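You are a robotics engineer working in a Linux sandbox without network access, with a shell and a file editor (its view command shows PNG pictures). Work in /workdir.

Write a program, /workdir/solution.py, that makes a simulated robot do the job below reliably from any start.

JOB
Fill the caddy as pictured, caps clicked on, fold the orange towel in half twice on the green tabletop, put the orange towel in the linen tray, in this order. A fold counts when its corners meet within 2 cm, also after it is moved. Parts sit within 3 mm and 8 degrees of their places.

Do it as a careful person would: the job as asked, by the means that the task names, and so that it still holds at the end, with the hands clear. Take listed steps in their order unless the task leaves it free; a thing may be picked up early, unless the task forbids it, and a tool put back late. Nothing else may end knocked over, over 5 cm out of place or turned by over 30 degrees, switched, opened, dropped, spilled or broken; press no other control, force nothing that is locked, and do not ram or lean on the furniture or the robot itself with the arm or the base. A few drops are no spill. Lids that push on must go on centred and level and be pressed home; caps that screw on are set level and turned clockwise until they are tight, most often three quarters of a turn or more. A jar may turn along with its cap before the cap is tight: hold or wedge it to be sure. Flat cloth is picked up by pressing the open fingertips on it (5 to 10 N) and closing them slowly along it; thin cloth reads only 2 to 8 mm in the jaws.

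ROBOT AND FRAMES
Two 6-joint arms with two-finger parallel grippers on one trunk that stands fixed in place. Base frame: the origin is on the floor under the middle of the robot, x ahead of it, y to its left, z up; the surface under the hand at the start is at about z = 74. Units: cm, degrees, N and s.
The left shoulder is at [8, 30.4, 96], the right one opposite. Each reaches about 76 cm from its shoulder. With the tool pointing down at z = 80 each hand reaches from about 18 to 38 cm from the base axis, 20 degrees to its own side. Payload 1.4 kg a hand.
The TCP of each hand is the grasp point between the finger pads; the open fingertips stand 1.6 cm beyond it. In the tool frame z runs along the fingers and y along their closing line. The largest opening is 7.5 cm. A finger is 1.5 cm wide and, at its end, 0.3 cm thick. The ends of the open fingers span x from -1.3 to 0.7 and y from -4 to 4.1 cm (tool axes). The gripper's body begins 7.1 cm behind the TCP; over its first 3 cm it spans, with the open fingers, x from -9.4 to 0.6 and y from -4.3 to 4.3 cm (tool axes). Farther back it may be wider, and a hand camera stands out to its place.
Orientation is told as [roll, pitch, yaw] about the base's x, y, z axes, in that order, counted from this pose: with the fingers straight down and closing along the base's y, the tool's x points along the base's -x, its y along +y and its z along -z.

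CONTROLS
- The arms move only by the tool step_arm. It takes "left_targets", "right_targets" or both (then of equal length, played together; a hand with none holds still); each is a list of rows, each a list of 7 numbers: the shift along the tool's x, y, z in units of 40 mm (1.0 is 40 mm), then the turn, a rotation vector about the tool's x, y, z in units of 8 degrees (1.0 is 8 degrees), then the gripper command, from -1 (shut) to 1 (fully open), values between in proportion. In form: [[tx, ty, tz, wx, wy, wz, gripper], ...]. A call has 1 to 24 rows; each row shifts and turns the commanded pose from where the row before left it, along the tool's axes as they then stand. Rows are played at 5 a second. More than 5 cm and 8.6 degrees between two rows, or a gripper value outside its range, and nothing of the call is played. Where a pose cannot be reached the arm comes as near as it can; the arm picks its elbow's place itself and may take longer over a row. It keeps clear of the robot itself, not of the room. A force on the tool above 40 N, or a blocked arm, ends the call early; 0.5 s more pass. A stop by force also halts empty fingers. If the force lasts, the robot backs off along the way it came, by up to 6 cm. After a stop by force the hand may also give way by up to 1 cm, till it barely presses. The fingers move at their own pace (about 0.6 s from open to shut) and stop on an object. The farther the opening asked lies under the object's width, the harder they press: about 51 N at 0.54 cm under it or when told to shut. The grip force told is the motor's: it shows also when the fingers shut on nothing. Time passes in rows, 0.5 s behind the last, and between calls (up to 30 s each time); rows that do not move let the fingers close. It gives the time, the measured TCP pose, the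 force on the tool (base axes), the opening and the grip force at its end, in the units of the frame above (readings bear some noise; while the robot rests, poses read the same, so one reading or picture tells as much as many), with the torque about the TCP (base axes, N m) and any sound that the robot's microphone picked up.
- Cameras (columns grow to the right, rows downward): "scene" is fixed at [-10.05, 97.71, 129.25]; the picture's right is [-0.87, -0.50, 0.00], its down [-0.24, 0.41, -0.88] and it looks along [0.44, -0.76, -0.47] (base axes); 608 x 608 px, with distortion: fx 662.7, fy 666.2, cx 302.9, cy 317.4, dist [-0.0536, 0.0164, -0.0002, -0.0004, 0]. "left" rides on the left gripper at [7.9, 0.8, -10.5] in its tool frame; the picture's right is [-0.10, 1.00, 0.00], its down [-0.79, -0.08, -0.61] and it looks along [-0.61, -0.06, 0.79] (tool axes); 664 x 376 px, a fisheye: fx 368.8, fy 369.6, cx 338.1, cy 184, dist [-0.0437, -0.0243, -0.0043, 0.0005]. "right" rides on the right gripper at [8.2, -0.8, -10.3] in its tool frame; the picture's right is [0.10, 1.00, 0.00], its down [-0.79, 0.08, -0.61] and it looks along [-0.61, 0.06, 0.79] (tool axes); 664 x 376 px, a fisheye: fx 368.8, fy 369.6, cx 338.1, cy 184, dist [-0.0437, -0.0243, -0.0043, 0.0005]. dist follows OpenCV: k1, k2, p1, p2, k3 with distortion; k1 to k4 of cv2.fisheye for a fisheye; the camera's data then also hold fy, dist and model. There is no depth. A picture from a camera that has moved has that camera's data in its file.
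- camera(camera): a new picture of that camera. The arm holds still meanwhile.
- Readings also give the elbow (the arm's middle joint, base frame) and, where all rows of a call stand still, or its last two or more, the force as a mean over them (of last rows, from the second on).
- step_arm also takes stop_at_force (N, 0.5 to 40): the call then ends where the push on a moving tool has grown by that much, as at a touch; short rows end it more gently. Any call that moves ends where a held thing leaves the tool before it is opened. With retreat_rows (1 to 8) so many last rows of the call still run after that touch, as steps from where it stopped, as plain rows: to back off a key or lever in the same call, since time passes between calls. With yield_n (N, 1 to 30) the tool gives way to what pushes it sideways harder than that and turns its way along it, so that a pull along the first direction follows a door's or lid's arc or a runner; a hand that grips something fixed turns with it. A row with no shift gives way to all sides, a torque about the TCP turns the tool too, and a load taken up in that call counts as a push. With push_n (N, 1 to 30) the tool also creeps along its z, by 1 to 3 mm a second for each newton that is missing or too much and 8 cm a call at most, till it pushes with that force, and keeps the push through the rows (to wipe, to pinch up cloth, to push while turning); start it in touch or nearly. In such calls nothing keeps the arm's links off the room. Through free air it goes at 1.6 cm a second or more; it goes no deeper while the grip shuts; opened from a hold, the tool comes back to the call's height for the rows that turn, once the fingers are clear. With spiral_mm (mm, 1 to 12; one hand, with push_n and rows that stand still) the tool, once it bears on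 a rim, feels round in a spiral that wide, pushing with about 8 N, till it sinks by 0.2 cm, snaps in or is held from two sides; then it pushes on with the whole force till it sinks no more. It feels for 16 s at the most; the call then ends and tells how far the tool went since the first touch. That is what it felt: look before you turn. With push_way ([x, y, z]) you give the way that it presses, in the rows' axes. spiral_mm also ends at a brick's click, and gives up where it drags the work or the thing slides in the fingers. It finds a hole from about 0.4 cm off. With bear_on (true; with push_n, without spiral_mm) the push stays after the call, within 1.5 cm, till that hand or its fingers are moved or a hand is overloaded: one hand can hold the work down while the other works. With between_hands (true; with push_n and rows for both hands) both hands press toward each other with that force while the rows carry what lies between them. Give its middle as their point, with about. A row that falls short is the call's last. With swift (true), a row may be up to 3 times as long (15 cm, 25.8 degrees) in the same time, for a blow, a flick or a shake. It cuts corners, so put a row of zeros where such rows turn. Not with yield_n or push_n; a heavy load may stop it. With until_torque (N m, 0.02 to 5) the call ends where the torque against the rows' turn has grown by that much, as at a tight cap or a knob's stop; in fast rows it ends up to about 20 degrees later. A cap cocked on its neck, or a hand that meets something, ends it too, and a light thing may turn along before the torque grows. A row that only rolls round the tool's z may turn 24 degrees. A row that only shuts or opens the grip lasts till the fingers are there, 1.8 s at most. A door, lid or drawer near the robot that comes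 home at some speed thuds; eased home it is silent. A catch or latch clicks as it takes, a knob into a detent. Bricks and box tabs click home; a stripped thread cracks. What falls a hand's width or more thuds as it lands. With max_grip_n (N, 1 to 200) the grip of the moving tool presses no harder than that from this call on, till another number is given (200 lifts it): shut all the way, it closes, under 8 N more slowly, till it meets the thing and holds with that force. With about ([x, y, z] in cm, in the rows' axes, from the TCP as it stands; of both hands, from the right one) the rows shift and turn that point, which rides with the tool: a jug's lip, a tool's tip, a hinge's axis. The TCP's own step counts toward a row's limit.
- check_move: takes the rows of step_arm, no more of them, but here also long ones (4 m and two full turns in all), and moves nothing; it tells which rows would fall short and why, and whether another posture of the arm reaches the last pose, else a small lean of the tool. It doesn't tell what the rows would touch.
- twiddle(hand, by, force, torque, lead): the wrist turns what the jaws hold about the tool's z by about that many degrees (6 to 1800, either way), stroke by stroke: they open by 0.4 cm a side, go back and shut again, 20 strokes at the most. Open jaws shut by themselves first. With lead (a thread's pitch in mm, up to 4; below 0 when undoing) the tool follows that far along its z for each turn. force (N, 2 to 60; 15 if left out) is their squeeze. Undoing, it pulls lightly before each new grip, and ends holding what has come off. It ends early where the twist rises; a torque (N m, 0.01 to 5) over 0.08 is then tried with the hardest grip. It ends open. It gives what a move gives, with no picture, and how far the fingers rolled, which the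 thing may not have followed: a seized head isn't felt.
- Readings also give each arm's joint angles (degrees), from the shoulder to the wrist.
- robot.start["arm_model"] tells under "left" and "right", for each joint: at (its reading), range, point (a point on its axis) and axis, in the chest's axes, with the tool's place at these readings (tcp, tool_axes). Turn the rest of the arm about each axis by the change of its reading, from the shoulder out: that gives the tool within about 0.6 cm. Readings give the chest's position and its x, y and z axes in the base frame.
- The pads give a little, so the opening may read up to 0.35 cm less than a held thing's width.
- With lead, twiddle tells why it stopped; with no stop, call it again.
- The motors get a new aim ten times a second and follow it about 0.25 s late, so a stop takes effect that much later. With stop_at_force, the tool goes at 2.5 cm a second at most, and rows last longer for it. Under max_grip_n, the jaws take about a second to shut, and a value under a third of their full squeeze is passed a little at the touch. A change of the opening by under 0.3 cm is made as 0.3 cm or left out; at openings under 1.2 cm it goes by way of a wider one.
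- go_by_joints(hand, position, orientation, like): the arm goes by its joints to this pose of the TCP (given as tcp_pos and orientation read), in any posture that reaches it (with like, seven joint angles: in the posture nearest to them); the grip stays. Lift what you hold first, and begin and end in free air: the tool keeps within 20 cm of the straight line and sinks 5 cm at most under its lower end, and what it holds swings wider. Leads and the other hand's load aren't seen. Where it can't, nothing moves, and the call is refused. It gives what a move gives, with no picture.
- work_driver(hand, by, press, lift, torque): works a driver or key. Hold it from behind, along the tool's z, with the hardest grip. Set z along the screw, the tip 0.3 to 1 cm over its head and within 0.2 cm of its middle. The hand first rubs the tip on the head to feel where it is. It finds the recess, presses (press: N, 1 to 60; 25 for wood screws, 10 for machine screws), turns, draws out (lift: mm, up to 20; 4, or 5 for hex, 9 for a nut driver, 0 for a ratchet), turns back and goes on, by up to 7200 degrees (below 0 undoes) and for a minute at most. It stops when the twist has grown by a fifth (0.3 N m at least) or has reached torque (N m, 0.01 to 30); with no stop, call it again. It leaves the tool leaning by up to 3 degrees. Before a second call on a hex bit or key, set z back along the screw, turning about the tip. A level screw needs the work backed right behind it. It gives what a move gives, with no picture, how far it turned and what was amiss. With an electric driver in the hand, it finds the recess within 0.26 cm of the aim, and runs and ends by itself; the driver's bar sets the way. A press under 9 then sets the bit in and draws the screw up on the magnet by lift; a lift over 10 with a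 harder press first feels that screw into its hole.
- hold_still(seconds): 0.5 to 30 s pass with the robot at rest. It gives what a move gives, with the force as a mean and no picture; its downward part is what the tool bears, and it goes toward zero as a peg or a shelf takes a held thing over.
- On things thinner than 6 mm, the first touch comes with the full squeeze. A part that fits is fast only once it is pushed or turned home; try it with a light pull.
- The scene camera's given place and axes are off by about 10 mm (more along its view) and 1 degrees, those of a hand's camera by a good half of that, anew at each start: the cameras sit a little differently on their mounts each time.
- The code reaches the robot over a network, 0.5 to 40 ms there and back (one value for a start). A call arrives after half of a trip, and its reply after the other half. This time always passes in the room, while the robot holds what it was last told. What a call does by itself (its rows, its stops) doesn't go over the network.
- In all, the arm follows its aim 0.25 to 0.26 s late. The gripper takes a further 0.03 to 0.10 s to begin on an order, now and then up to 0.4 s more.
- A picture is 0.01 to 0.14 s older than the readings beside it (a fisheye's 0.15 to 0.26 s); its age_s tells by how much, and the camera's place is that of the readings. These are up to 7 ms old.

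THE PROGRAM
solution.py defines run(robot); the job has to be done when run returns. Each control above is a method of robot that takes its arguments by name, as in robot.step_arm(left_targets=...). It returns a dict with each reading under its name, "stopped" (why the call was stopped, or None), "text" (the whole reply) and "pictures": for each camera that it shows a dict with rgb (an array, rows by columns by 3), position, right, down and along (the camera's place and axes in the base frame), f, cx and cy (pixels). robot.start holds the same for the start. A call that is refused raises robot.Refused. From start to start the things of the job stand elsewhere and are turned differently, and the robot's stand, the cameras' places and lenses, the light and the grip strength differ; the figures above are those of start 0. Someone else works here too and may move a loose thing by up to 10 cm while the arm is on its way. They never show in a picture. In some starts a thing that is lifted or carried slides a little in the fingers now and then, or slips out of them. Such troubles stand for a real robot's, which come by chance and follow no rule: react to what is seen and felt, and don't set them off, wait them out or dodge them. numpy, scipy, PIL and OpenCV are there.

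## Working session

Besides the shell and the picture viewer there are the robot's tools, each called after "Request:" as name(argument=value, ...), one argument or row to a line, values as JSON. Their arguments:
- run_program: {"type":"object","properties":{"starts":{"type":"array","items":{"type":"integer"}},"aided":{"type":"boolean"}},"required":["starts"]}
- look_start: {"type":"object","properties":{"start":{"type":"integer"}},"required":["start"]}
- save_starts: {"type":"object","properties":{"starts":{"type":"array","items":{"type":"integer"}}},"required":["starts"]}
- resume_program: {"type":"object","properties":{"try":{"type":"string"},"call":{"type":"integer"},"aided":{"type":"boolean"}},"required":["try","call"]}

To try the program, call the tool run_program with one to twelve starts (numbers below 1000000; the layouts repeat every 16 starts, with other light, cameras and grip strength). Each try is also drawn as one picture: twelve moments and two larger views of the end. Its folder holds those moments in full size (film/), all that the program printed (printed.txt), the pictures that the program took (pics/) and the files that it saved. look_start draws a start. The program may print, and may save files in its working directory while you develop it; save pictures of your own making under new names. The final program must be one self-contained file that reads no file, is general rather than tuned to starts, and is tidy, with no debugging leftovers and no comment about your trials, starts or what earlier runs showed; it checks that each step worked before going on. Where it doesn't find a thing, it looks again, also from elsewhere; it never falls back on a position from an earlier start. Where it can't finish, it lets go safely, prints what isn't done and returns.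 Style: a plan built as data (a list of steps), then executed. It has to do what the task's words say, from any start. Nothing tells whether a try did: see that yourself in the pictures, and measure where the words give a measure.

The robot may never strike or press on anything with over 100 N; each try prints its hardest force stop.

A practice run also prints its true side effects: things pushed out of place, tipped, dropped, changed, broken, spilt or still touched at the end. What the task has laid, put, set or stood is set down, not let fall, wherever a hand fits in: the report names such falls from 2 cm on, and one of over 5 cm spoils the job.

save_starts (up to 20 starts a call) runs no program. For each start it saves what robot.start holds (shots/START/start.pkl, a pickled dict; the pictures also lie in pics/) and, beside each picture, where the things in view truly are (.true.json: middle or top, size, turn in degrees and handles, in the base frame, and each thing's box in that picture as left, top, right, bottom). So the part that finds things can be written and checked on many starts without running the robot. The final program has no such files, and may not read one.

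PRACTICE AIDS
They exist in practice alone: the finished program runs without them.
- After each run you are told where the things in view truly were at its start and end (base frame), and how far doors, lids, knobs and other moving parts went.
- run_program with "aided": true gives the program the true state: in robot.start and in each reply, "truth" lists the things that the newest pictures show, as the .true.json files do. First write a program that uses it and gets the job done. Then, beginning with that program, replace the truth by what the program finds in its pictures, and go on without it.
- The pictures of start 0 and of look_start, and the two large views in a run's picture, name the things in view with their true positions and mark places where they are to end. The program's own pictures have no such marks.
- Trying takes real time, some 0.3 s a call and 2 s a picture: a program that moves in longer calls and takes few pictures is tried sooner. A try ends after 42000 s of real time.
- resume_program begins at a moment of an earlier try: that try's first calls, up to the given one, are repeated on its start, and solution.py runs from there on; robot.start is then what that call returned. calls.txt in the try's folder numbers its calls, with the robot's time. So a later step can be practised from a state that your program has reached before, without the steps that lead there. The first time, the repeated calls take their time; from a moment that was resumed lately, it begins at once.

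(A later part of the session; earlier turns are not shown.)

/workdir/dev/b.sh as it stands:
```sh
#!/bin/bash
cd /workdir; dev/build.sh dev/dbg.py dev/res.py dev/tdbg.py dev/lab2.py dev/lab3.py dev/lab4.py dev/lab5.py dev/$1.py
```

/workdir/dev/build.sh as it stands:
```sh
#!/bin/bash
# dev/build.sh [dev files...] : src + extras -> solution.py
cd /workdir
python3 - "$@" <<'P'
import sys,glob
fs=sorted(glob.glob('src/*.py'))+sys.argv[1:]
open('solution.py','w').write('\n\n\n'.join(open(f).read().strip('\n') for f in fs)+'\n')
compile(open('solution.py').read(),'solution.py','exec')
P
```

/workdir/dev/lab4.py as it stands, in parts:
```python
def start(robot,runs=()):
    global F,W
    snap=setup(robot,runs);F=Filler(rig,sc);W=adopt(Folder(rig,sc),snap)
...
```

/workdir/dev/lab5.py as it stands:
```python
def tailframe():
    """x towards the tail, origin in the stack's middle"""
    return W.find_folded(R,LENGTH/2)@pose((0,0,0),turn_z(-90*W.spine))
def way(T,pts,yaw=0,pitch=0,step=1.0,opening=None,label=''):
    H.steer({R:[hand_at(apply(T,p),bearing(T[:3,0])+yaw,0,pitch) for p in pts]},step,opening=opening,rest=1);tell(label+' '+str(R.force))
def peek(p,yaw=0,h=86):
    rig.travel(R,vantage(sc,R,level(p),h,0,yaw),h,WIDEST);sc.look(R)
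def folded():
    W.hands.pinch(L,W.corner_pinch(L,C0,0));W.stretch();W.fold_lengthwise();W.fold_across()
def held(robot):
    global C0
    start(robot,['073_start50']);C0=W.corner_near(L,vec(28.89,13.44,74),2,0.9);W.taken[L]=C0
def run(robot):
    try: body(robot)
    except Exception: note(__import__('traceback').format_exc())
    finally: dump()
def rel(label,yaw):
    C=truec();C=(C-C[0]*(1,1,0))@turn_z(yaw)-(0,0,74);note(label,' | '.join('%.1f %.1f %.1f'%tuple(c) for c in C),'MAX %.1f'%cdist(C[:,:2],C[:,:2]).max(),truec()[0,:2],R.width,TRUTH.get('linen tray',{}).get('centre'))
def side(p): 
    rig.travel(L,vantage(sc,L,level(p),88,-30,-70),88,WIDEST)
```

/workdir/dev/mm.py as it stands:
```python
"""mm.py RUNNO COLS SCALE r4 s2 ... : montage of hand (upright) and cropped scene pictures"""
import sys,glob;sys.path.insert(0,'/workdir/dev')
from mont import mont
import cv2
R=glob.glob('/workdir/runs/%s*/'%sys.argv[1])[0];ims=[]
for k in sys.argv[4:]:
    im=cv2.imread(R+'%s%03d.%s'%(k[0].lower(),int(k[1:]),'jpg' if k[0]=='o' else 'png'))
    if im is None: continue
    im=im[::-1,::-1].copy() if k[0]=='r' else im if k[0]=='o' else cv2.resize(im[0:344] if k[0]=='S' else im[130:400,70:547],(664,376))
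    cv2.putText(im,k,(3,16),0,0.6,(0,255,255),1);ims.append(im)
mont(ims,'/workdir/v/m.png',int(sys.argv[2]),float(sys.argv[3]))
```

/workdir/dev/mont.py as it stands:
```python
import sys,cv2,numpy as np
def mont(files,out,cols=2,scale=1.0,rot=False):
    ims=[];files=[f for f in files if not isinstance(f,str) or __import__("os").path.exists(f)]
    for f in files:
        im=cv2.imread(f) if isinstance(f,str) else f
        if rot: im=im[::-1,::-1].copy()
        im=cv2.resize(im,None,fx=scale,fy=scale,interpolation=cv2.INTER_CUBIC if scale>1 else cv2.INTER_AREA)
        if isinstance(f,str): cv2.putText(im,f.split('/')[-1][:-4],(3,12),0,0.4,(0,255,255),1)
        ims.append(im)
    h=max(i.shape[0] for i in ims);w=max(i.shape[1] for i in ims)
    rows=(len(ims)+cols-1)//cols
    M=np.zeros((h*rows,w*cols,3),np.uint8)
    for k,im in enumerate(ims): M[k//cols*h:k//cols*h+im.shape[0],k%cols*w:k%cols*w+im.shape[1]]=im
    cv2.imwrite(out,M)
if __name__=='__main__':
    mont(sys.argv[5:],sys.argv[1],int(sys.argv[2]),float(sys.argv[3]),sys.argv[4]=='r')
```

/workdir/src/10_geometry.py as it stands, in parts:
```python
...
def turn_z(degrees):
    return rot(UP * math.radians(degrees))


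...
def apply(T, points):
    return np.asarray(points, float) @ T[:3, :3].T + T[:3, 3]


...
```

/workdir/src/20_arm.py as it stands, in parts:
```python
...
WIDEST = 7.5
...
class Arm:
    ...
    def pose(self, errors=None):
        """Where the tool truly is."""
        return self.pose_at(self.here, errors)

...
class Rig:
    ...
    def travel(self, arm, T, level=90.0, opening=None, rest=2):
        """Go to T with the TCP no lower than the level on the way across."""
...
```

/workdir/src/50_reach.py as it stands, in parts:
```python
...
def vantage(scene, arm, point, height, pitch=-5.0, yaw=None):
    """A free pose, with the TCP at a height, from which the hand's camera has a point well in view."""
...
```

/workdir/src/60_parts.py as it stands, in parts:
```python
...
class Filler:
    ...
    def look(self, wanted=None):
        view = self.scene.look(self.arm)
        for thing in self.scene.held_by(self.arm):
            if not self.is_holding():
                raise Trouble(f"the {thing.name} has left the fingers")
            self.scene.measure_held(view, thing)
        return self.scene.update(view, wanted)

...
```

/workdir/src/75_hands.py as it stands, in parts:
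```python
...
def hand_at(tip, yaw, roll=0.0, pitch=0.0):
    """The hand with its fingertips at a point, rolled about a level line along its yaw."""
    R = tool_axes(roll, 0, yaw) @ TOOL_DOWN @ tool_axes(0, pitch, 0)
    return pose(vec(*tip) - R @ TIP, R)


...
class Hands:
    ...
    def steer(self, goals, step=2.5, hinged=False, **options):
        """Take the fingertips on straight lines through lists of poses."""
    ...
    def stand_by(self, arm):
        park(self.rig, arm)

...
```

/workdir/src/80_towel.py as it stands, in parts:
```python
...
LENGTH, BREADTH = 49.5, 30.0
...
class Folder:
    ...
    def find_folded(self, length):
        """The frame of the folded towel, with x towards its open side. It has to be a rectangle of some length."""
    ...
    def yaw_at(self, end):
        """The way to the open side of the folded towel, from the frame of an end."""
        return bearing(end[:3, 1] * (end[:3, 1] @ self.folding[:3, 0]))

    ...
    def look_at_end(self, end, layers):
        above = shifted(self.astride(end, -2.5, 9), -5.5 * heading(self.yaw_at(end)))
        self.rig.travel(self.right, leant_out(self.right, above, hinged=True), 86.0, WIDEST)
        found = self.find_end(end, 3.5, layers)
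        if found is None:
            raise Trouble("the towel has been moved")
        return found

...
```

Request:
resume_program(
  try="078_start50",
  call=534,
  aided=true,
)

```text
start 50: the program ran to its end; ended at 1009 s after 16 calls; force stops 0; side effects: none; picture: runs/079_start50/film.png
truly, at the start (base frame, cm): shampoo bottle middle [30.0, 36.7, 79.1], turned -24.0 degrees; shower gel bottle middle [41.6, -1.2, 79.1], turned 56.0 degrees; conditioner bottle middle [23.8, 22.1, 79.1], turned -7.0 degrees; tooth mug middle [32.0, 49.7, 77.5], turned -137.0 degrees; guest soap middle [34.2, 7.7, 75.1], turned 158.0 degrees; small nail brush middle [37.7, 32.1, 75.2], turned 124.0 degrees; shower coin middle [45.4, 11.8, 75.8], turned -110.0 degrees; blue bottle cap middle [33.5, 42.7, 75.0], turned -45.0 degrees; green bottle cap middle [35.9, 16.7, 75.0], turned -14.0 degrees; pink bottle cap middle [27.6, 28.6, 75.0], turned 55.0 degrees; orange towel middle [43.0, -15.5, 76.2], its own corners [[39.0, -11.4, 74.2], [54.1, -17.4, 74.3], [50.9, -25.7, 75.2], [30.7, -9.9, 74.3]], 25% lying open; green tabletop top [52.0, -11.0, 74.0], turned 90.0 degrees; kit basket top [50.5, -45.3, 74.4], turned -84.0 degrees; token holder middle [45.6, 11.7, 74.7], turned -110.0 degrees; shower caddy middle [50.0, 26.5, 75.7], turned -90.0 degrees; leaflet middle [70.8, 21.8, 87.3], turned -82.0 degrees
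truly, at the end (base frame, cm): shampoo bottle middle [53.2, 33.7, 79.9], turned -34.0 degrees; shower gel bottle middle [53.2, 27.6, 79.9], turned 86.0 degrees; conditioner bottle middle [53.3, 21.3, 79.9], turned -9.0 degrees; tooth mug middle [46.9, 34.3, 78.3], turned -156.0 degrees; guest soap middle [46.8, 28.2, 75.9], turned -90.0 degrees; small nail brush middle [46.8, 21.5, 76.1], turned -90.0 degrees; shower coin middle [53.4, 16.8, 76.1], turned -90.0 degrees; blue bottle cap middle [53.2, 33.7, 84.9], turned -6.0 degrees; green bottle cap middle [53.2, 27.6, 84.9], turned -4.0 degrees; pink bottle cap middle [53.3, 21.3, 84.9], turned 95.0 degrees; orange towel middle [36.4, 2.8, 75.1], its own corners [[40.8, 15.5, 74.3], [40.8, 15.0, 76.7], [40.3, 16.2, 75.5], [41.0, 15.8, 75.3]], 27% lying open; green tabletop top [52.0, -11.0, 74.0], turned 90.0 degrees; token holder middle [41.6, 43.2, 74.7], turned -110.0 degrees; linen tray middle [50.2, -54.2, 76.2], turned -84.0 degrees; shower caddy middle [49.9, 26.5, 75.7], turned -90.0 degrees
```

```bash
cd /workdir; cat runs/079_start50/log.txt | cut -c1-240; python3 dev/mm.py 079 2 1.0 r1 r2 r3 r4
```

```text
  [-1 c0] resumed 078_start50 12 0.014142135623735673
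  [-1 c0] start 0.0 0.0 0.3 | 0.8 -0.1 3.0 | -0.6 -0.5 1.6 | -0.2 0.2 1.3 MAX 1.4 [40.8 15.6] 7.49 None
  [0 c536] rectangle [37.36  3.15 74.  ] [ 0.21 -0.98  0.  ] (26.564107082725442, 17.22641685864145) 0.8478939782710662
  [1 c538] end [34.79 15.26] [(68, array([0.19, 0.29, 0.33])), (35, array([14.5 , 14.6 , 15.09])), (34, array([-0.9 , -0.88, -0.85]))]
  [2 c541] pat [-0.4  1.9  6.5] 0.0 0.0 0.2 | 0.6 -0.1 1.2 | -0.7 -0.4 0.8 | -0.3 0.2 0.5 MAX 1.3 [40.8 15.5] 0.0 [50.2, -54.2, 76.2]
  [3 c545] up 0.0 0.0 0.3 | 0.5 -0.1 2.7 | -0.8 -0.4 1.5 | -0.3 0.2 1.3 MAX 1.3 [40.8 15.5] 0.0 [50.2, -54.2, 76.2]
  [4 c549] end 0.0 0.0 0.3 | 0.5 -0.1 2.7 | -0.8 -0.4 1.5 | -0.3 0.2 1.3 MAX 1.3 [40.8 15.5] 7.49 [50.2, -54.2, 76.2]
```

View /workdir/v/m.png

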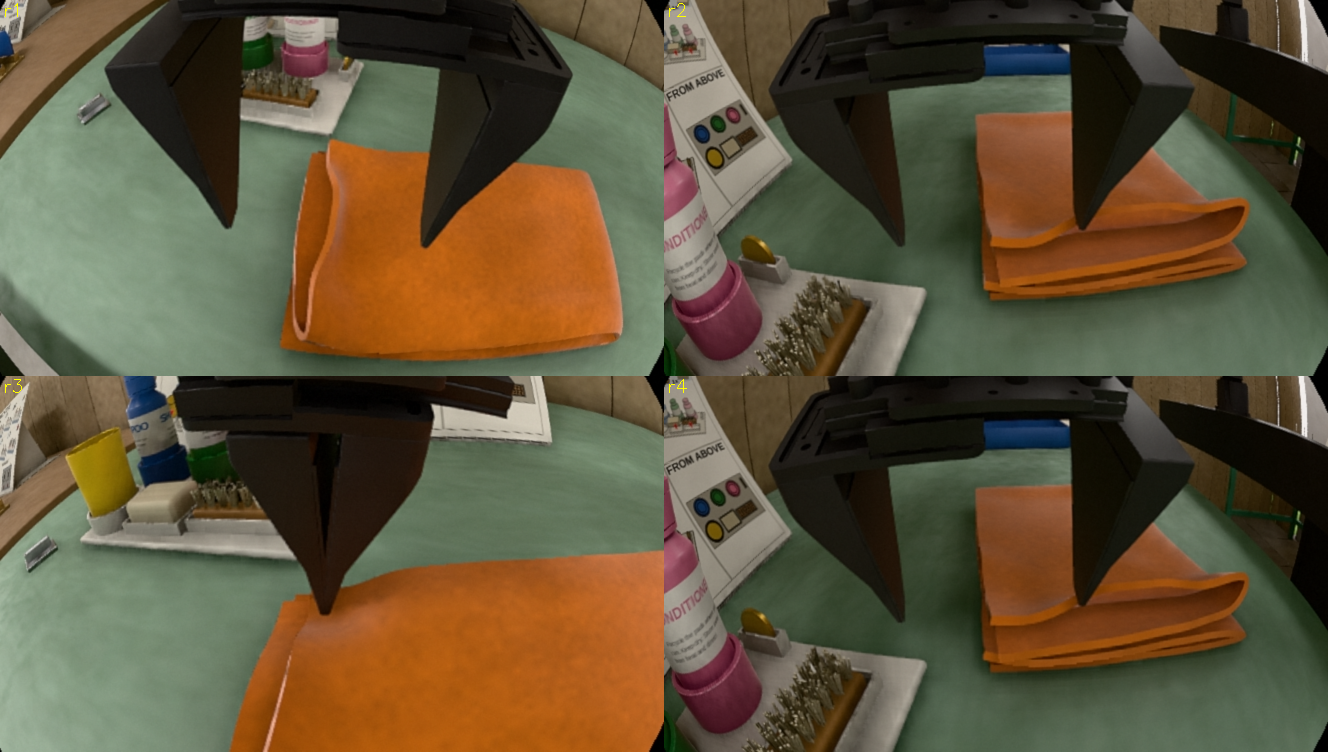

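```bash
cd /workdir && cat > dev/e47.py <<'EOF'
def body(robot):
    start(robot,['078_start50']);rel('start',-80)
    T=W.find_folded(LENGTH/2)@pose((0,LENGTH/4,0),turn_z(90))
    end,b=W.look_at_end(T,3.4);corner=apply(end,(-1,-7,1))
    for out,lat in((-1.8,4.5),(-1.8,1.0),(-1.8,-2.5),(-1.8,-6.0)):
        P=lambda h:hand_at(apply(end,(out,lat,h)),W.yaw_at(end))
        H.steer({R:[P(6)]},1.5,opening=0.0,rest=2);H.steer({R:[P(0.3)]},0.7,rest=10);rel('pat %s'%R.force,-80);H.steer({R:[P(6)]},0.7,rest=3);rel('up',-80)
    H.stand_by(R);rig.travel(L,vantage(sc,L,corner,79,-25,-75),86,WIDEST);sc.look(L);rel('end',-80)
EOF
dev/b.sh e47
```

```text
(no output)
```

Request:
resume_program(
  try="078_start50",
  call=534,
  aided=true,
)

```text
start 50: the program ran to its end; ended at 1011 s after 19 calls; force stops 0; side effects: none; picture: runs/080_start50/film.png
truly, at the start (base frame, cm): shampoo bottle middle [30.0, 36.7, 79.1], turned -24.0 degrees; shower gel bottle middle [41.6, -1.2, 79.1], turned 56.0 degrees; conditioner bottle middle [23.8, 22.1, 79.1], turned -7.0 degrees; tooth mug middle [32.0, 49.7, 77.5], turned -137.0 degrees; guest soap middle [34.2, 7.7, 75.1], turned 158.0 degrees; small nail brush middle [37.7, 32.1, 75.2], turned 124.0 degrees; shower coin middle [45.4, 11.8, 75.8], turned -110.0 degrees; blue bottle cap middle [33.5, 42.7, 75.0], turned -45.0 degrees; green bottle cap middle [35.9, 16.7, 75.0], turned -14.0 degrees; pink bottle cap middle [27.6, 28.6, 75.0], turned 55.0 degrees; orange towel middle [43.0, -15.5, 76.2], its own corners [[39.0, -11.4, 74.2], [54.1, -17.4, 74.3], [50.9, -25.7, 75.2], [30.7, -9.9, 74.3]], 25% lying open; green tabletop top [52.0, -11.0, 74.0], turned 90.0 degrees; kit basket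 top [50.5, -45.3, 74.4], turned -84.0 degrees; token holder middle [45.6, 11.7, 74.7], turned -110.0 degrees; shower caddy middle [50.0, 26.5, 75.7], turned -90.0 degrees; leaflet middle [70.8, 21.8, 87.3], turned -82.0 degrees
truly, at the end (base frame, cm): shampoo bottle middle [53.2, 33.7, 79.9], turned -34.0 degrees; shower gel bottle middle [53.2, 27.6, 79.9], turned 86.0 degrees; conditioner bottle middle [53.3, 21.3, 79.9], turned -9.0 degrees; tooth mug middle [46.9, 34.3, 78.3], turned -156.0 degrees; guest soap middle [46.8, 28.2, 75.9], turned -90.0 degrees; small nail brush middle [46.8, 21.5, 76.1], turned -90.0 degrees; shower coin middle [53.4, 16.8, 76.1], turned -90.0 degrees; blue bottle cap middle [53.2, 33.7, 84.9], turned -6.0 degrees; green bottle cap middle [53.2, 27.6, 84.9], turned -4.0 degrees; pink bottle cap middle [53.3, 21.3, 84.9], turned 95.0 degrees; orange towel middle [36.3, 2.8, 75.1], its own corners [[40.6, 15.6, 74.3], [40.8, 15.1, 76.4], [40.0, 16.2, 75.4], [40.8, 15.8, 75.3]], 27% lying open; green tabletop top [52.0, -11.0, 74.0], turned 90.0 degrees; shower caddy middle [49.9, 26.5, 75.7], turned -90.0 degrees; token holder middle [41.6, 43.2, 74.7], turned -110.0 degrees; leaflet middle [70.8, 21.8, 87.3], turned -82.0 degrees; linen tray middle [50.2, -54.2, 76.2], turned -84.0 degrees
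```

```bash
cd /workdir; cat runs/080_start50/log.txt | cut -c1-240
```

```text
  [-1 c0] resumed 078_start50 12 0.0223606797750002
  [-1 c0] start 0.0 0.0 0.3 | 0.8 -0.1 3.0 | -0.6 -0.5 1.6 | -0.2 0.2 1.3 MAX 1.4 [40.8 15.6] 7.49 None
  [0 c536] rectangle [37.36  3.1  74.  ] [ 0.21 -0.98  0.  ] (26.667859413064647, 17.196772326037223) 0.8455060275552669
  [1 c538] end [34.79 15.2 ] [(61, array([0.22, 0.31, 0.34])), (35, array([14.47, 14.65, 15.06])), (33, array([-0.88, -0.85, -0.83]))]
  [1 c538] pat [-0.8 -0.4  7.5] 0.0 0.0 0.3 | 0.7 -0.1 2.7 | -0.6 -0.5 1.6 | -0.3 0.2 1.2 MAX 1.3 [40.8 15.6] 0.0 None
  [1 c538] up 0.0 0.0 0.3 | 0.7 -0.1 2.9 | -0.6 -0.5 1.6 | -0.3 0.2 1.3 MAX 1.3 [40.8 15.6] 0.0 None
  [1 c538] pat [1.3 2.4 5.6] 0.0 0.0 0.3 | 0.6 -0.1 2.7 | -0.7 -0.6 1.5 | -0.3 0.2 1.2 MAX 1.4 [40.8 15.6] 0.0 None
  [1 c538] up 0.0 0.0 0.3 | 0.7 -0.0 2.8 | -0.6 -0.5 1.6 | -0.2 0.2 1.3 MAX 1.4 [40.6 15.6] 0.0 None
  [1 c538] pat [-4.5 -6.4  5.7] 0.0 0.0 0.3 | 0.6 -0.4 2.8 | -0.6 -0.6 1.6 | -0.2 0.1 1.4 MAX 1.3 [40.8 15.6] 0.0 None
  [1 c538] up 0.0 0.0 0.3 | 0.7 -0.0 2.7 | -0.6 -0.5 1.6 | -0.2 0.2 1.3 MAX 1.4 [40.6 15.6] 0.0 None
  [1 c538] pat [-1.2 -1.8  4.6] 0.0 0.0 0.2 | 0.6 -0.1 1.2 | -0.7 -0.5 0.7 | -0.3 0.2 0.5 MAX 1.3 [40.8 15.7] 0.0 None
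  [1 c538] up 0.0 0.0 0.3 | 0.5 0.1 2.4 | -0.7 -0.5 1.4 | -0.2 0.2 1.3 MAX 1.4 [40.6 15.6] 0.0 None
  [2 c553] end 0.0 0.0 0.3 | 0.5 0.1 2.4 | -0.7 -0.5 1.4 | -0.2 0.2 1.3 MAX 1.4 [40.6 15.6] 7.49 [50.2, -54.2, 76.2]
```

```bash
cd /workdir && grep -n -B1 -E "note\(|shot\(|tell\(|TRUTH|refusal" src/*.py | grep -v '^--' | cut -c1-170
```

```text
src/20_arm.py-256-                                                like=np.insert(aim, 2, 0.0).tolist())
src/20_arm.py:257:            except self.robot.Refused as refusal:
src/20_arm.py:258:                note("refused", refusal)
src/20_arm.py-271-            if astray:
src/20_arm.py:272:                note("ASTRAY", [line for line in reply["text"].splitlines() if "reach" in line], [arm.aim - arm.q for arm in rows])
src/60_parts.py-187-        rig.set_jaws([arm], 0.0, rest=5, max_grip_n=grip.force)
src/60_parts.py:188:        note("took", arm.width, vec(*hold.gaps, hold.cost), tool_angles(arm.pose()[:3, :3]), tool_angles((self.base.pose() @ hold.place)[:3, :3]), app
src/60_parts.py-239-        self.rig.travel(self.arm, self.hand_for((0, 0, self.seat.depth + 3.0)), self.carrying_level())
src/60_parts.py:240:        note("bring", [t.name for t in self.look(self.scene.caddy) if t.seated or t is self.scene.caddy])
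src/60_parts.py-263-            x, y, z = self.foot()
src/60_parts.py:264:            note("peck", aside, "seen", self.foot(), round(tilt_of(self.thing.pose()), 1), arm.force)
src/60_parts.py-281-                rig.play({arm: [rest] * 2}, push=-push * UP, rest=2)
src/60_parts.py:282:                note("press", push, self.foot(), arm.force, rig.heard)
src/60_parts.py-302-                x, y, z = self.foot()
src/60_parts.py:303:                note("check", self.foot(), round(tilt_of(thing.pose()), 1), thing.offset[:3, 0], fast)
src/60_parts.py-308-        else:
src/60_parts.py:309:            note("check failed")
src/75_hands.py-69-        if gap < 2:
src/75_hands.py:70:            note("APART", gap)
src/75_hands.py-75-            if min(gaps) < 1:
src/75_hands.py:76:                note("NEAR", arm.name, min(gaps), poses[arm][np.argmin(gaps)][:3, 3])
src/75_hands.py-120-            except Stopped:
src/75_hands.py:121:                note("STOP", arm.name, arm.force, arm.width, tip_of(arm))
src/75_hands.py-123-        rig.play({arm: [arm.goal] + arm.line(shifted(self.pinching(pinch, 0.0), 2 * UP), 0.7, arm.goal)}, rest=1)
src/75_hands.py:124:        note("pinched", arm.name, pinch.point[:2], round(pinch.yaw), pinch.pitch, arm.width)
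src/80_towel.py-52-        self.lanes = {arm.name: find_lane(arm, room) for arm in self.arms}
src/80_towel.py:53:        note("benches", [(T[:2, 3], round(bearing(T[:3, 0])), round(room(apply(T, covered(p))).min(), 1)) for T, p in ((self.spreading, SPREADING), (se
src/80_towel.py-77-        corners = Silhouette(self.scene.look(arm)).corners()
src/80_towel.py:78:        note("corners", arm.name, point[:2], [(c.point[:2].round(1).tolist(), round(c.angle), round(float(c.flaw), 2), round(bearing(inward(c)))) for c
src/80_towel.py-88-            middle, along, size, filled = Footprint(seen).rectangle()
src/80_towel.py:89:            note("rectangle", middle, along, size, filled)
src/80_towel.py-164-            self.carry([self.held(self.spreading, 2, 34)], rest=1)
src/80_towel.py:165:        note("span", self.span, self.between_hands())
src/80_towel.py-196-        self.carry([lifted, *stages[:2]], 3.0, rest=12)
src/80_towel.py:197:        shot("one hand")
src/80_towel.py-199-        self.middle = (start + end) / 2
src/80_towel.py:200:        tell("trailed")
src/80_towel.py-205-        self.carry([self.held(bench, -12, hang + 4, 1.5)], rest=6)
src/80_towel.py:206:        shot("hang")
src/80_towel.py-208-                    self.held(bench, 15, hang - 12, 1 + narrower / 3), self.held(bench, 15, 4, narrower)], 2.0, rest=1)
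src/80_towel.py:209:        shot("laid")
src/80_towel.py-309-            self.carry([self.held(bench, 17, BREADTH)], hinged=True, rest=6)
src/80_towel.py:310:            shot("hang")
src/80_towel.py-311-            self.carry([self.held(bench, ahead, height - sink) for ahead, height in DOWN_AND_BACK], 1.5, hinged=True, rest=2)
src/80_towel.py:312:            shot("back")
src/80_towel.py-327-        self.carry_to(pinches, 0.7)
src/80_towel.py:328:        [self.scene.look(arm) for arm in self.arms]; tell("there")
src/80_towel.py-329-        self.hands.let_go(pinches)
src/80_towel.py:330:        shot("folded")
src/80_towel.py-352-        crease = y[near & (np.abs(y) < within)] if breadth is None else open_side - breadth
src/80_towel.py:353:        note("end", end[:2, 3], [(len(v), np.percentile(v, (10, 50, 90))) for v in (across, open_side, crease) if len(v)])
src/80_towel.py-389-        self.middle = apply(goal, (-LENGTH / 4, 0, 0))
src/80_towel.py:390:        shot("across")
src/80_towel.py-408-            tray = self.find_tray()
src/80_towel.py:409:            note("tray", tray[:2, 3], bearing(tray[:3, 0]), goal[:2, 3], bearing(goal[:3, 0]), TRUTH.get("linen tray", {}).get("centre"))
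src/80_towel.py-419-            self.rig.set_jaws([arm], 0.0, rest=4, max_grip_n=20)
src/80_towel.py:420:            note("tray wall", arm.width)
src/80_towel.py-446-        self.take_middle_of(spine, 3.4)
src/80_towel.py:447:        tell("spine")
src/80_towel.py-449-        self.hands.let_go({arm: Pinch(apply(tray, (INTO_TRAY[-1][0], 0, 2.4)), tray[:3, 0], 5.5, self.yaw_at(tray), 0, 2)})
src/80_towel.py:450:        shot("in tray")
src/80_towel.py-453-        lying = apply(inverse(tray), Footprint([self.view(arm, self.middle, 0, 96.0)]).points)
src/80_towel.py:454:        note("lying", lying.min(axis=0), lying.max(axis=0))
src/90_plan.py-32-        print(f"{name}: {trouble}")
src/90_plan.py:33:        note(" < ".join(f"{f.name}:{f.lineno}" for f in __import__("traceback").extract_tb(trouble.__traceback__)[::-1]))
src/90_plan.py-45-            continue
src/90_plan.py:46:        note("STEP", step.name)
```

```bash
cd /workdir && cat src/60_parts.py
```

```text
# ---------------------------------------------------------------- filling the caddy

SURVEY = [(36, 28, 96, 0, 0), (22, 46, 98, 0, 0), (23, 14, 98, 0, 0), (30, 40, 98, 0, 80), (30, 22, 98, 0, -70),
          (40, 50, 96, -10, 0), (42, 8, 96, -10, 0), (28, 22, 98, 0, 95), (24, 54, 98, 5, 35), (26, 4, 96, 0, -30)]
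PARK = {"left": (30, 44, 99, -10, 0), "right": (28, -42, 99, -10, 0)}
PECKS = [0, -0.1, 0.1, 0, -0.22, 0.22, 0]

# The toe's way in: how far it is drawn past its place, how far it dips under the rim, and the share of the lean.
TOE_FIRST = [(-0.38, 0.1, 1), (-0.33, 0.4, 1), (-0.1, 0.45, 1), (0.13, 0.48, 1), (0.33, 0.5, 1),
             (0.33, 0.55, 0.75), (0.28, 0.62, 0.5), (0.22, 0.7, 0.25), (0.15, 0.82, 0)]

# A seat: what goes in, onto what and where, how it is taken, how far below the rim it ends, the point of its
# bottom that goes in first, the lean (degrees about x and y) that makes that point the lowest, the way it is
# then drawn against the wall, and whether it clicks.
Seat = namedtuple("Seat", "thing base at grip depth toe lean draw clicks", defaults=((0, 0, 0),) * 3 + (False,))


def station(x, y, z, pitch, yaw):
    return pose((x, y, z), tool_axes(0, pitch, yaw))


def park(rig, arm):
    place = station(*PARK[arm.name])
    if arm.adrift or arm.opening < WIDEST or norm(difference(arm.pose(), place)[:3]) > 2:
        rig.travel(arm, place, 93.0, WIDEST)


def clicked(sounds):
    return "snap" in sounds or "click" in sounds


class Filler:
    """Takes the loose parts with the left hand and seats them."""

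    def __init__(self, rig, scene):
        self.rig, self.scene, self.arm = rig, scene, rig.left
        self.seat = self.thing = self.base = self.hold = self.home = self.holder_was = None

    def begin(self):
        park(self.rig, self.rig.right)
        self.survey()

    def finish(self):
        for arm in self.rig.arms:
            park(self.rig, arm)

    def look(self, wanted=None):
        view = self.scene.look(self.arm)
        for thing in self.scene.held_by(self.arm):
            if not self.is_holding():
                raise Trouble(f"the {thing.name} has left the fingers")
            self.scene.measure_held(view, thing)
        return self.scene.update(view, wanted)

    def is_holding(self):
        return self.arm.width > max(0.07, self.hold.width - 0.6) and self.arm.width < self.hold.width + 0.35

    def survey(self, wanted=None, least=3):
        """Look over the table from one place after another, and closely at each hint, until the things are found."""
        scene, arm = self.scene, self.arm
        places = [station(*place) for place in SURVEY if arm.reaches(station(*place))]
        for count in range(24):
            missing = [thing for thing in wanted or scene.things.values() if not thing.found and thing is not scene.tray]
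            if count >= least and not missing:
                return
            if count == max(least, 1):
                scene.glance()
            hinted = [thing.holder or thing for thing in missing if (thing.holder or thing).hints]
            if count >= least and hinted and count % 3 < 2:
                spot = hinted[0].hints.pop(0)
                hinted[0].hints = [other for other in hinted[0].hints if norm((other - spot)[:2]) > 3]
                try:
                    place = vantage(scene, arm, vec(*spot[:2], TABLE_Z + hinted[0].height / 2), CRUISE + 2, -15)
                except Trouble:
                    continue
            elif places:
                place = places.pop(0)
            else:
                continue
            self.rig.travel(arm, place, 93.0, WIDEST)
            self.look()

    def fill(self, seat):
        """Seat a part, starting over when it was moved, has slipped or does not go in."""
        self.seat, self.thing, self.base = seat, self.scene.things[seat.thing], self.scene.things[seat.base]
        if self.base is not self.scene.caddy and not self.base.seated:
            raise Trouble(f"the {self.base.name} is not in its place")
        tried, staged = [], False
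        for _ in range(8):
            self.survey([self.thing, self.base], 0)
            if not (self.thing.found and self.base.found):
                raise Trouble(f"the {self.thing.name} is not to be found")
            try:
                rim = seat.depth * UP
                ways_in = [pose(rim + 3 * UP), self.leant(rim + UP, 1), self.leant(rim - 0.5 * UP, 1)]
                hold = choose_hold(self.scene, self.arm, self.thing, seat.grip, self.base,
                                   self.base.pose() @ pose(seat.at), ways_in, tried)
                if hold is None or (hold.cost > 3.0 and not staged):
                    staged = True
                    self.stage(tried)
                    continue
                self.take(hold, tried)
                self.bring()
                self.insert()
                fast = seat.clicks and self.press()
                self.release(self.base, pose(seat.at))
                self.check(fast)
                return
            except Trouble as trouble:
                print(f"{self.thing.name}: {trouble}")
                self.recover()
        raise Trouble(f"the {self.thing.name} would not go into its place")

    def stage(self, tried):
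        """Move a thing that no one grip can take to its seat to where it is easier to get at."""
        spots = free_spots(self.scene, self.thing)[::3]
        self.carry([on_table(*spot[:2], yaw) for spot, yaw in zip(spots, (0, 30, -30, 60, -60, 0))], tried)

    def carry(self, places, tried):
        """Set the thing down at the first of some places that the hand can take it to, and return that place."""
        for place in places:
            hold = choose_hold(self.scene, self.arm, self.thing, self.seat.grip, self.scene.caddy, place, [pose(4 * UP)], tried)
            if hold is not None:
                self.take(hold, tried)
                self.home = None, None, place @ pose(R=self.upright())
                self.set_down()
                tried.clear()
                return place
        raise Trouble("the hand has no room to take it")

    def shift_holder(self, places):
        """Stand the coin's holder at one of some places, and see that it is there."""
        self.seat, self.thing, self.base = ASIDE, self.scene.things[ASIDE.thing], self.scene.caddy
        tried = []
        for _ in range(6):
            self.survey([self.thing], 0)
            if not self.thing.found:
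                break
            try:
                goal = self.carry(places, tried)[:3, 3]
                self.rig.travel(self.arm, vantage(self.scene, self.arm, goal, CRUISE - 2), CRUISE - 2, WIDEST)
                if self.spots(self.thing) and norm(self.thing.pose()[:3, 3] - goal) < 2:
                    return
            except Trouble as trouble:
                print(f"{self.thing.name}: {trouble}")
                self.recover()
        raise Trouble(f"the {self.thing.name} could not be moved")

    def make_room(self, needed):
        """Stand the coin's holder aside if it is near some points of the table."""
        holder = self.scene.things[ASIDE.thing]
        if self.scene.things["coin"].holder is not holder:
            holder.shape = holder.rough = EMPTY_HOLDER
        self.survey([holder], 0)
        if holder.found and np.linalg.norm(needed - holder.pose()[:3, 3], axis=1).min() < 7:
            self.holder_was = holder.pose() if self.holder_was is None else self.holder_was
            self.shift_holder(out_of_the_way(self.scene, holder, needed))

    def put_back(self):
        if self.holder_was is not None:
            park(self.rig, self.rig.right)
            self.shift_holder([self.holder_was])

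    def take(self, hold, tried):
        """Close in on the thing, looking at each stage, grip it and lift it."""
        rig, scene, arm, thing, grip = self.rig, self.scene, self.arm, self.thing, self.seat.grip
        self.hold = hold
        planned = thing.pose()
        tried.append((planned @ hold.pick)[:3, :3])
        _, pitch, yaw = tool_angles(tried[-1])
        rig.travel(arm, vantage(scene, arm, apply(planned, (0, 0, thing.height / 2)), CRUISE, pitch, yaw), CRUISE, WIDEST)
        for stage, rise in enumerate((thing.height - grip.height + 2.2, 0.0, 0.0)):
            if not self.spots(thing) and (not thing.found or (stage == 0 and len(tried) < 3)):
                raise Trouble("it does not show where it was")
            drift = difference(thing.pose(), planned)
            if norm(drift[:3]) > 1.2 or norm(drift[3:]) > 0.2:
                tried.clear()
                raise Trouble("it has been moved")
            target = shifted(thing.pose() @ hold.pick, rise * UP)
            if stage == 0:
                rig.travel(arm, target, CRUISE, hold.opening)
            elif stage == 1:
                rig.move(arm, target, 1.0, rest=2)
            else:
                rig.trim(arm, target, within=0.12)
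                rig.trim(arm, target, within=0.3)
        rig.set_jaws([arm], 0.0, rest=5, max_grip_n=grip.force)
        note("took", arm.width, vec(*hold.gaps, hold.cost), tool_angles(arm.pose()[:3, :3]), tool_angles((self.base.pose() @ hold.place)[:3, :3]), apply(inverse(arm.pose()), thing.pose()[:3, 3]) - inverse(hold.pick)[:3, 3])
        if self.seat is ASIDE and abs(arm.width - HOLDER_FOOT) < 0.3:
            self.hold = hold._replace(width=HOLDER_FOOT)
        if not self.is_holding():
            if thing.holder is None:
                scene.forget(thing, thing.spot.copy(), 0.4, 4.0)
            raise Trouble("the fingers missed it")
        self.home = thing.holder, thing.offset, thing.pose()
        offset = inverse(arm.pose()) @ thing.pose()
        if thing.period:
            across = max((sign * axis for axis in offset[:3, :2].T for sign in (1, -1)), key=lambda axis: axis[1])
            offset = nudged(offset, np.r_[0, 0, 0, cross(across, vec(0, 1, 0))])
        offset[1, 3] -= apply(offset, (0, 0, grip.height))[1]
        thing.put_on(arm, offset)
        rig.move(arm, shifted(arm.pose(), 3 * UP), 1.0, rest=2)
        self.look()

    def spots(self, thing):
        """Look, and tell whether the thing showed."""
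        if thing.holder is None or thing.holder.name == "coin holder":
            return (thing.holder or thing) in self.look(thing.holder or thing)
        view = self.scene.look(self.arm)
        unmasked = view.copy()
        self.scene.update(view)
        unmasked.pose = view.pose
        return self.scene.measure_seated(unmasked, thing)

    def carrying_level(self):
        return max(CRUISE, CRUISE - 2.5 + self.arm.pose()[2, 3] - self.thing.pose()[2, 3])

    def leant(self, shift, leaning):
        """The thing's pose in its seat's frame, for a shift of its toe and a share of its lean."""
        return pose(vec(*self.seat.toe) + shift, rot(np.radians(self.seat.lean) * leaning)) @ pose(-vec(*self.seat.toe))

    def upright(self):
        """How the thing will be turned in its seat."""
        R = (self.hold.place @ inverse(self.hold.pick))[:3, :3]
        return R if self.thing.name == "coin" else turn_z(bearing(R[:, 0]))

    def hand_for(self, shift, leaning=0.0):
        seated = self.base.pose() @ pose(self.seat.at) @ self.leant(shift, leaning) @ pose(R=self.upright())
        return seated @ inverse(self.thing.offset)

    def foot(self):
        """Where the thing is, from its seat."""
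        return apply(inverse(self.base.pose()), self.thing.pose()[:3, 3]) - self.seat.at

    def lower(self, shift, leaning=0.0, step=0.4, rest=0):
        self.rig.creep(self.arm, self.hand_for(shift, leaning), self.thing.offset[:3, 3], step, rest=rest)

    def bring(self):
        self.rig.travel(self.arm, self.hand_for((0, 0, self.seat.depth + 3.0)), self.carrying_level())
        note("bring", [t.name for t in self.look(self.scene.caddy) if t.seated or t is self.scene.caddy])

    def insert(self):
        """Lower the thing into its seat. It goes in toe first, is drawn against the wall and stood up.

        Where it meets the rim, lift it, look again and try a little aside. A touch from below turns the wrist
        forward, so what is not drawn in is offered a little short.
        """
        arm, rim, way = self.arm, self.seat.depth * UP, vec(*self.seat.draw)
        probe, short = max(-0.1, self.seat.depth - 1.5) * UP, 0.0 if way.any() else -0.2
        for peck in PECKS:
            aside = vec(short, peck, 0)
            start = aside - 0.38 * way + rim
            self.lower(start + UP, 1, 0.7, rest=2)
            self.look()
            self.lower(start + 0.35 * UP, 1)
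            if way.any():
                poses = [self.hand_for(aside + slide * way + rim - dip * UP, lean) for slide, dip, lean in TOE_FIRST]
                self.rig.play({arm: arm.along(poses + [self.hand_for(aside + 0.08 * way + probe)])}, rest=2)
            else:
                self.rig.trim(arm, self.hand_for(start + 0.15 * UP), self.thing.offset[:3, 3], 0.16)
                self.lower(aside + probe, step=0.3, rest=2)
            self.look()
            x, y, z = self.foot()
            note("peck", aside, "seen", self.foot(), round(tilt_of(self.thing.pose()), 1), arm.force)
            sunk, tilt = self.seat.depth - z, tilt_of(self.thing.pose() @ pose(R=self.upright().T))
            if sunk > 0.9 or (sunk > 0.45 and math.hypot(x, y) < 0.5 and tilt < 4):
                if probe[2] > 0:
                    self.lower(vec(x, y, -0.1))
                return
            short = float(np.clip(short - 0.15 * np.sign(x) * (abs(x) > 0.45), -0.5, 0.2))
            self.lower(aside + rim + 1.8 * UP, step=0.8)
        raise Trouble("it does not go in")

    def press(self):
        """Press straight down, harder and harder. Returns whether it clicked."""
        rig, arm = self.rig, self.arm
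        rig.heard, rest = "", arm.here
        rig.set_jaws([arm], 0.0, max_grip_n=45)
        try:
            for push in (8, 14, 20, 25, 30, 34):
                rig.play({arm: [rest] * 2}, push=-push * UP, rest=2)
                note("press", push, self.foot(), arm.force, rig.heard)
                if clicked(rig.heard):
                    break
            rig.play({arm: [rest] * 3})
        except Stopped as stop:
            print(f"{self.thing.name}: {stop}")
        return clicked(rig.heard)

    def release(self, holder, offset):
        self.thing.put_on(holder, offset)
        self.rig.set_jaws([self.arm], min(WIDEST, self.arm.width + 0.7), rest=3)
        self.rig.rise(self.arm, max(CRUISE, self.arm.pose()[2, 3] + 5))

    def check(self, fast):
        """See that the thing sits in its place. One that lies on the rim stays known as it lies there."""
        thing = self.thing
        middle = apply(thing.pose(), (0, 0, thing.height / 2))
        for pitch, yaw in ((-15, 0), (-10, -45), (-10, 45)):
            self.rig.travel(self.arm, vantage(self.scene, self.arm, middle, CRUISE, pitch, yaw), CRUISE, WIDEST)
            if self.spots(thing):
                x, y, z = self.foot()
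                note("check", self.foot(), round(tilt_of(thing.pose()), 1), thing.offset[:3, 0], fast)
                astray = math.hypot(x, y) > 0.35 + 0.3 * self.seat.depth or z > 0.2 + 0.23 * self.seat.depth
                if not fast and (astray or tilt_of(thing.pose()) > 6):
                    raise Trouble("it sits askew")
                break
        else:
            note("check failed")
        if self.seat.clicks and not fast:
            raise Trouble("it has not clicked")
        thing.put_on(self.base, pose(self.seat.at), seated=True)

    def set_down(self):
        """Put what the hand holds where it is at home."""
        rig, arm, thing = self.rig, self.arm, self.thing
        holder, offset, place = self.home
        try:
            rig.travel(arm, shifted(place @ inverse(thing.offset), 4 * UP), self.carrying_level())
            self.scene.measure_held(self.scene.look(arm), thing)
            rig.move(arm, shifted(place @ inverse(thing.offset), -0.15 * UP), 0.5, rest=1)
        except Trouble as trouble:
            print(f"{thing.name}: {trouble}")
        if holder is None:
            self.scene.forget(thing, (*thing.pose()[:2, 3], bearing(thing.pose()[:3, 0])), 0.4, 4.0)
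        self.release(holder, offset)

    def recover(self):
        """Leave the hand empty and high. What it still holds is set down where it came from."""
        rig, arm, thing = self.rig, self.arm, self.thing
        if self.scene.held_by(arm) and self.is_holding():
            self.set_down()
            return
        if self.scene.held_by(arm):
            thing.hints = [vec(*thing.pose()[:2, 3], 0)]
            thing.lose()
        rig.set_jaws([arm], max(arm.width, self.hold.opening) if self.hold else WIDEST)
        rig.rise(arm, CRUISE)


BOTTLE_GRIP = Grip(6.6, PAD, {None: 3.8}, 20, 1.2, -10)
CAP_GRIP = Grip(1.3, PAD, {None: 2.7}, 25, 1.0, -10)
ASIDE = Seat("coin holder", None, None, Grip(1.1, PAD + (0, 0, 0.3), {0: 0.9}, 15, 1.8, -5), 0.0)
SEATS = [*(Seat(f"{name} bottle", "caddy", (*at, FLOOR), BOTTLE_GRIP, 2.57, (-1.89, 0, 0), (0, -9, 0), (-1, 0, 0))
           for name, at in RINGS.items()),
         *(Seat(f"{name} cap", f"{name} bottle", (0, 0, COLLAR), CAP_GRIP, 1.16, (-0.95, 0, 0), (0, -9, 0), (1, 0, 0), True)
           for name in RINGS),
         Seat("soap", "caddy", (*SOAP_DISH, FLOOR), Grip(2.3, PAD, {0: 5.0, 90: 3.4}, 15, 1.0, -28), 0.87,
              (-1.7, 2.5, 0), (-8, -12.5, 0), (-1, 0.7, 0)),
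         Seat("brush", "caddy", (*BRUSH_DISH, FLOOR), Grip(2.3, PAD, {0: 6.4, 90: 2.4}, 15, 1.0, -28), 0.87,
              (-1.2, 3.2, 0), (-6.3, -17, 0), (-1, 0.7, 0)),
         Seat("mug", "caddy", (*MUG_RING, FLOOR), Grip(5.6, PAD, {None: 4.85}, 12, 1.2, -20), 1.57,
              (-2.15, 0, 0), (0, -7, 0), (-1, 0, 0)),
         Seat("coin", "caddy", (*SLOT, FLOOR + 1.3), Grip(0.0, PAD + (0.4, 0, 1.05), {0: 0.2}, 15, 1.0, -15), 1.22)]
```

```bash
cd /workdir && sed -n 225,350p src/20_arm.py; cat dev/build.sh; cat dev/dbg.py
```

```text
        """Note how far each joint has stayed behind its aim."""
        seen, usual = self.aim - self.q, self.lag[self.way + 1, range(6)]
        self.lead = np.clip(seen, usual - 0.9, usual + 0.9)
        for joint in np.flatnonzero((np.abs(moved) > 1.5) & (self.way != 0)):
            self.lag[self.way[joint] + 1, joint] += 0.12 * (self.lead[joint] - usual[joint])


class Rig:
    """Moves the robot."""

    def __init__(self, robot):
        self.robot, self.heard = robot, ""
        self.arms = self.left, self.right = [Arm(name, robot.start) for name in HANDS]

    def take(self, reply):
        self.heard += str(reply.get("heard") or "")
        for arm in self.arms:
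            before = arm.q
            arm.read(reply)
            arm.travelled += norm(arm.q - before)

    def settle(self, arm):
        """In free air, give an arm whose aim is unknown a known one again, about where it stands."""
        for shift in ((0, 0, 0), (0, 0, 2), (-3, 0, 0), (2, 0, -1)):
            T = shifted(arm.kin.forward(arm.q), shift)
            aim = arm.kin.solve(T, arm.q, 0.3)
            if aim is None or not arm.adrift:
                continue
            try:
                reply = self.robot.go_by_joints(hand=arm.name, position=T[:3, 3].tolist(),
                                                orientation=tool_angles(T[:3, :3]).tolist(),
                                                like=np.insert(aim, 2, 0.0).tolist())
            except self.robot.Refused as refusal:
                note("refused", refusal)
                continue
            self.take(reply)
            arm.adrift = bool(reply["stopped"])
            arm.restart(arm.q if arm.adrift else aim)

    def send(self, rows, **options):
        """Play each arm's rows. After an early stop the arms are aimed at where they stand."""
        count = len(next(iter(rows.values())))
        for first in range(0, count, 24):
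            reply = self.robot.step_arm(**{f"{arm.name}_targets": rows[arm][first:first + 24] for arm in rows}, **options)
            self.take(reply)
            astray = "out of reach" in reply["text"] or (first + 24 >= count and any(arm.astray() for arm in rows))
            if astray:
                note("ASTRAY", [line for line in reply["text"].splitlines() if "reach" in line], [arm.aim - arm.q for arm in rows])
            if reply["stopped"] or astray:
                for arm in rows:
                    arm.restart(arm.q)
                    arm.adrift = True
                raise Stopped(reply["stopped"] or "the arm did not follow")

    def play(self, paths, opening=None, push=(0, 0, 0), rest=0, **options):
        """Run the arms along their paths, while the jaws go to an opening and the push grows to a force."""
        count = max(len(path) for path in paths.values())
        began = {arm: arm.q for arm in paths}
        plans = {}
        for arm, path in paths.items():
            aims = arm.aims(list(path) + [path[-1]] * (count - len(path)), vec(*push))
            openings = np.linspace(arm.opening, arm.opening if opening is None else opening, count + 1)[1:]
            plans[arm] = list(zip(aims, openings))
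        rows = {arm: [] for arm in paths}
        for i in range(count + rest):
            steps = {arm: (arm.aim, *plan[min(i, count - 1)]) for arm, plan in plans.items()}
            parts = max(arm.rows_needed(old, aim) for arm, (old, aim, _) in steps.items())
            for arm, (old, aim, width) in steps.items():
                rows[arm] += [arm.row(old + (aim - old) * (k + 1) / parts, width) for k in range(parts)]
        self.send(rows, **options)
        for arm in paths:
            if not arm.push.any():
                arm.learn_lag(arm.q - began[arm])

    def move(self, arm, T, step=3.0, **options):
        self.play({arm: arm.line(T, step)}, **options)

    def set_jaws(self, arms, opening, rows=1, rest=1, **options):
        """Open or shut the jaws with the aims left as they are."""
        widths = {arm: [*np.linspace(arm.opening, opening, rows + 1)[1:], *[opening] * rest] for arm in arms}
        try:
            self.send({arm: [arm.row(arm.aim, width) for width in widths[arm]] for arm in arms}, **options)
        except Stopped:
            if opening == 0 or any(abs(arm.width - opening) > 0.6 for arm in arms):
                raise

    def creep(self, arm, T, point=PAD, step=0.4, **options):
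        self.play({arm: arm.creep(T, point, step)}, **options)

    def trim(self, arm, T, point=PAD, within=0.1, tries=2):
        """Work off what friction has left of the way to T."""
        for _ in range(tries):
            if norm((apply(T, point) - apply(arm.pose(), point)) * (1, 1, 0.4)) > within:
                self.creep(arm, T, point)

    def rise(self, arm, level):
        """Lift the hand to a level, straight up at first."""
        now = arm.pose()
        if now[2, 3] < level - 0.5:
            path = arm.line(self.raised(arm, now, min(level, now[2, 3] + 5)), 2.0)
            self.play({arm: path + arm.line(self.raised(arm, now, level), 3.0, path[-1])})
        self.settle(arm)

    def travel(self, arm, T, level=90.0, opening=None, rest=2):
        """Go to T with the TCP no lower than the level on the way across."""
        if arm.adrift:
            self.rise(arm, level)
        now, path = arm.pose(), []
        if now[2, 3] < level - 0.5:
            path = arm.line(self.raised(arm, now, level))
        over = self.raised(arm, T, level)
        path += arm.swing(over, path[-1] if path else None)
        if over[2, 3] > T[2, 3]:
            path += arm.line(T, 2.5, path[-1])
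        self.play({arm: path}, opening, rest=rest)

    @staticmethod
    def raised(arm, T, level):
        """A pose that the arm reaches straight above T, drawn in and leant if need be."""
        high = shifted(T, max(0.0, level - T[2, 3]) * UP)
        outward = unit((T[:3, 3] - arm.kin.points[0]) * (1, 1, 0))
        for lean in range(0, 40, 4):
            leant = nudged(high, np.r_[0, 0, 0, math.radians(lean) * cross(outward, UP)])
            if arm.reaches(leant, margin=2.0):
                return leant
        return high
#!/bin/bash
# dev/build.sh [dev files...] : src + extras -> solution.py
cd /workdir
python3 - "$@" <<'P'
import sys,glob
fs=sorted(glob.glob('src/*.py'))+sys.argv[1:]
open('solution.py','w').write('\n\n\n'.join(open(f).read().strip('\n') for f in fs)+'\n')
compile(open('solution.py').read(),'solution.py','exec')
P
import time,pickle
np.set_printoptions(suppress=True,linewidth=250,precision=2)
NAMES={'caddy':'shower caddy','blue bottle':'shampoo bottle','green bottle':'shower gel bottle','pink bottle':'conditioner bottle','mug':'tooth mug','blue cap':'blue bottle cap','green cap':'green bottle cap','pink cap':'pink bottle cap','soap':'guest soap','brush':'small nail brush','coin holder':'token holder','coin':'shower coin'}
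TRUTH={};SNAPS=[];KEYS=set()
_print=print;LOG=open('log.txt','w')
def note(*a): _print('  [%d]'%(len(SNAPS)-1),*a,file=LOG,flush=True)
def print(*a): note('##',*a);_print(' '.join(map(str,a))[:150])
def snapshot(sc):
    return dict(bare=np.packbits(sc.bare),mean=sc.mean.copy(),cov=sc.cov.copy(),arms={a.name:{k:copy.deepcopy(v) for k,v in vars(a).items() if k not in('errors','index','kin')} for a in sc.rig.arms},
        things={n:(t.holder.name if t.holder else None,t.offset,t.placed,t.seated) for n,t in sc.things.items()})
_look=Scene.look
def _look2(self,arm):
    rb=self.rig.robot;snap=snapshot(self);snap['arm']=arm.name
    class P:
        def camera(s,camera):
            p=rb.camera(camera=camera);snap['truth']=p.get('truth',[]);snap['pic']={k:v for k,v in p['pictures'][camera].items() if k!='rgb'};return p
    self.rig.robot=P()
    try: v=_look(self,arm)
    finally: self.rig.robot=rb
    for t in snap['truth']: TRUTH[t['name']]=t
    v.number=len(SNAPS);SNAPS.append(snap);cv2.imwrite('r%03d.png'%v.number,v.rgb[...,::-1].astype(np.uint8));return v
Scene.look=_look2
_update=Scene.update
def _update2(self,view,wanted=None):
    seen=_update(self,view,wanted)
    im=np.ascontiguousarray(view.rgb[...,::-1].astype(np.uint8))
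    for t in self.things.values():
        if t.found:
            for x in outline(view,t.shape,t.pose(),self.around(view,t))[1]: cv2.circle(im,tuple(np.rint(x*16).astype(int)),10,(0,0,255) if t in seen else (255,255,0),-1,cv2.LINE_AA,4)
    cv2.imwrite('o%03d.jpg'%view.number,im[::-1,::-1])
    return seen
Scene.update=_update2
_take=Rig.take
def _take2(self,reply):
    new=[k for k in reply if not k.startswith(('left','right','chest')) and k not in('stopped','text','t','pictures','truth','stops so far')]
    if new: note('REPLY t',reply.get('t'),{k:reply[k] for k in new})
    _take(self,reply)
Rig.take=_take2
def tru(n): return np.array(TRUTH[NAMES[n]]['centre']) if NAMES[n] in TRUTH else np.zeros(3)
def dump(): pickle.dump(SNAPS,open('snaps.pkl','wb'))
```

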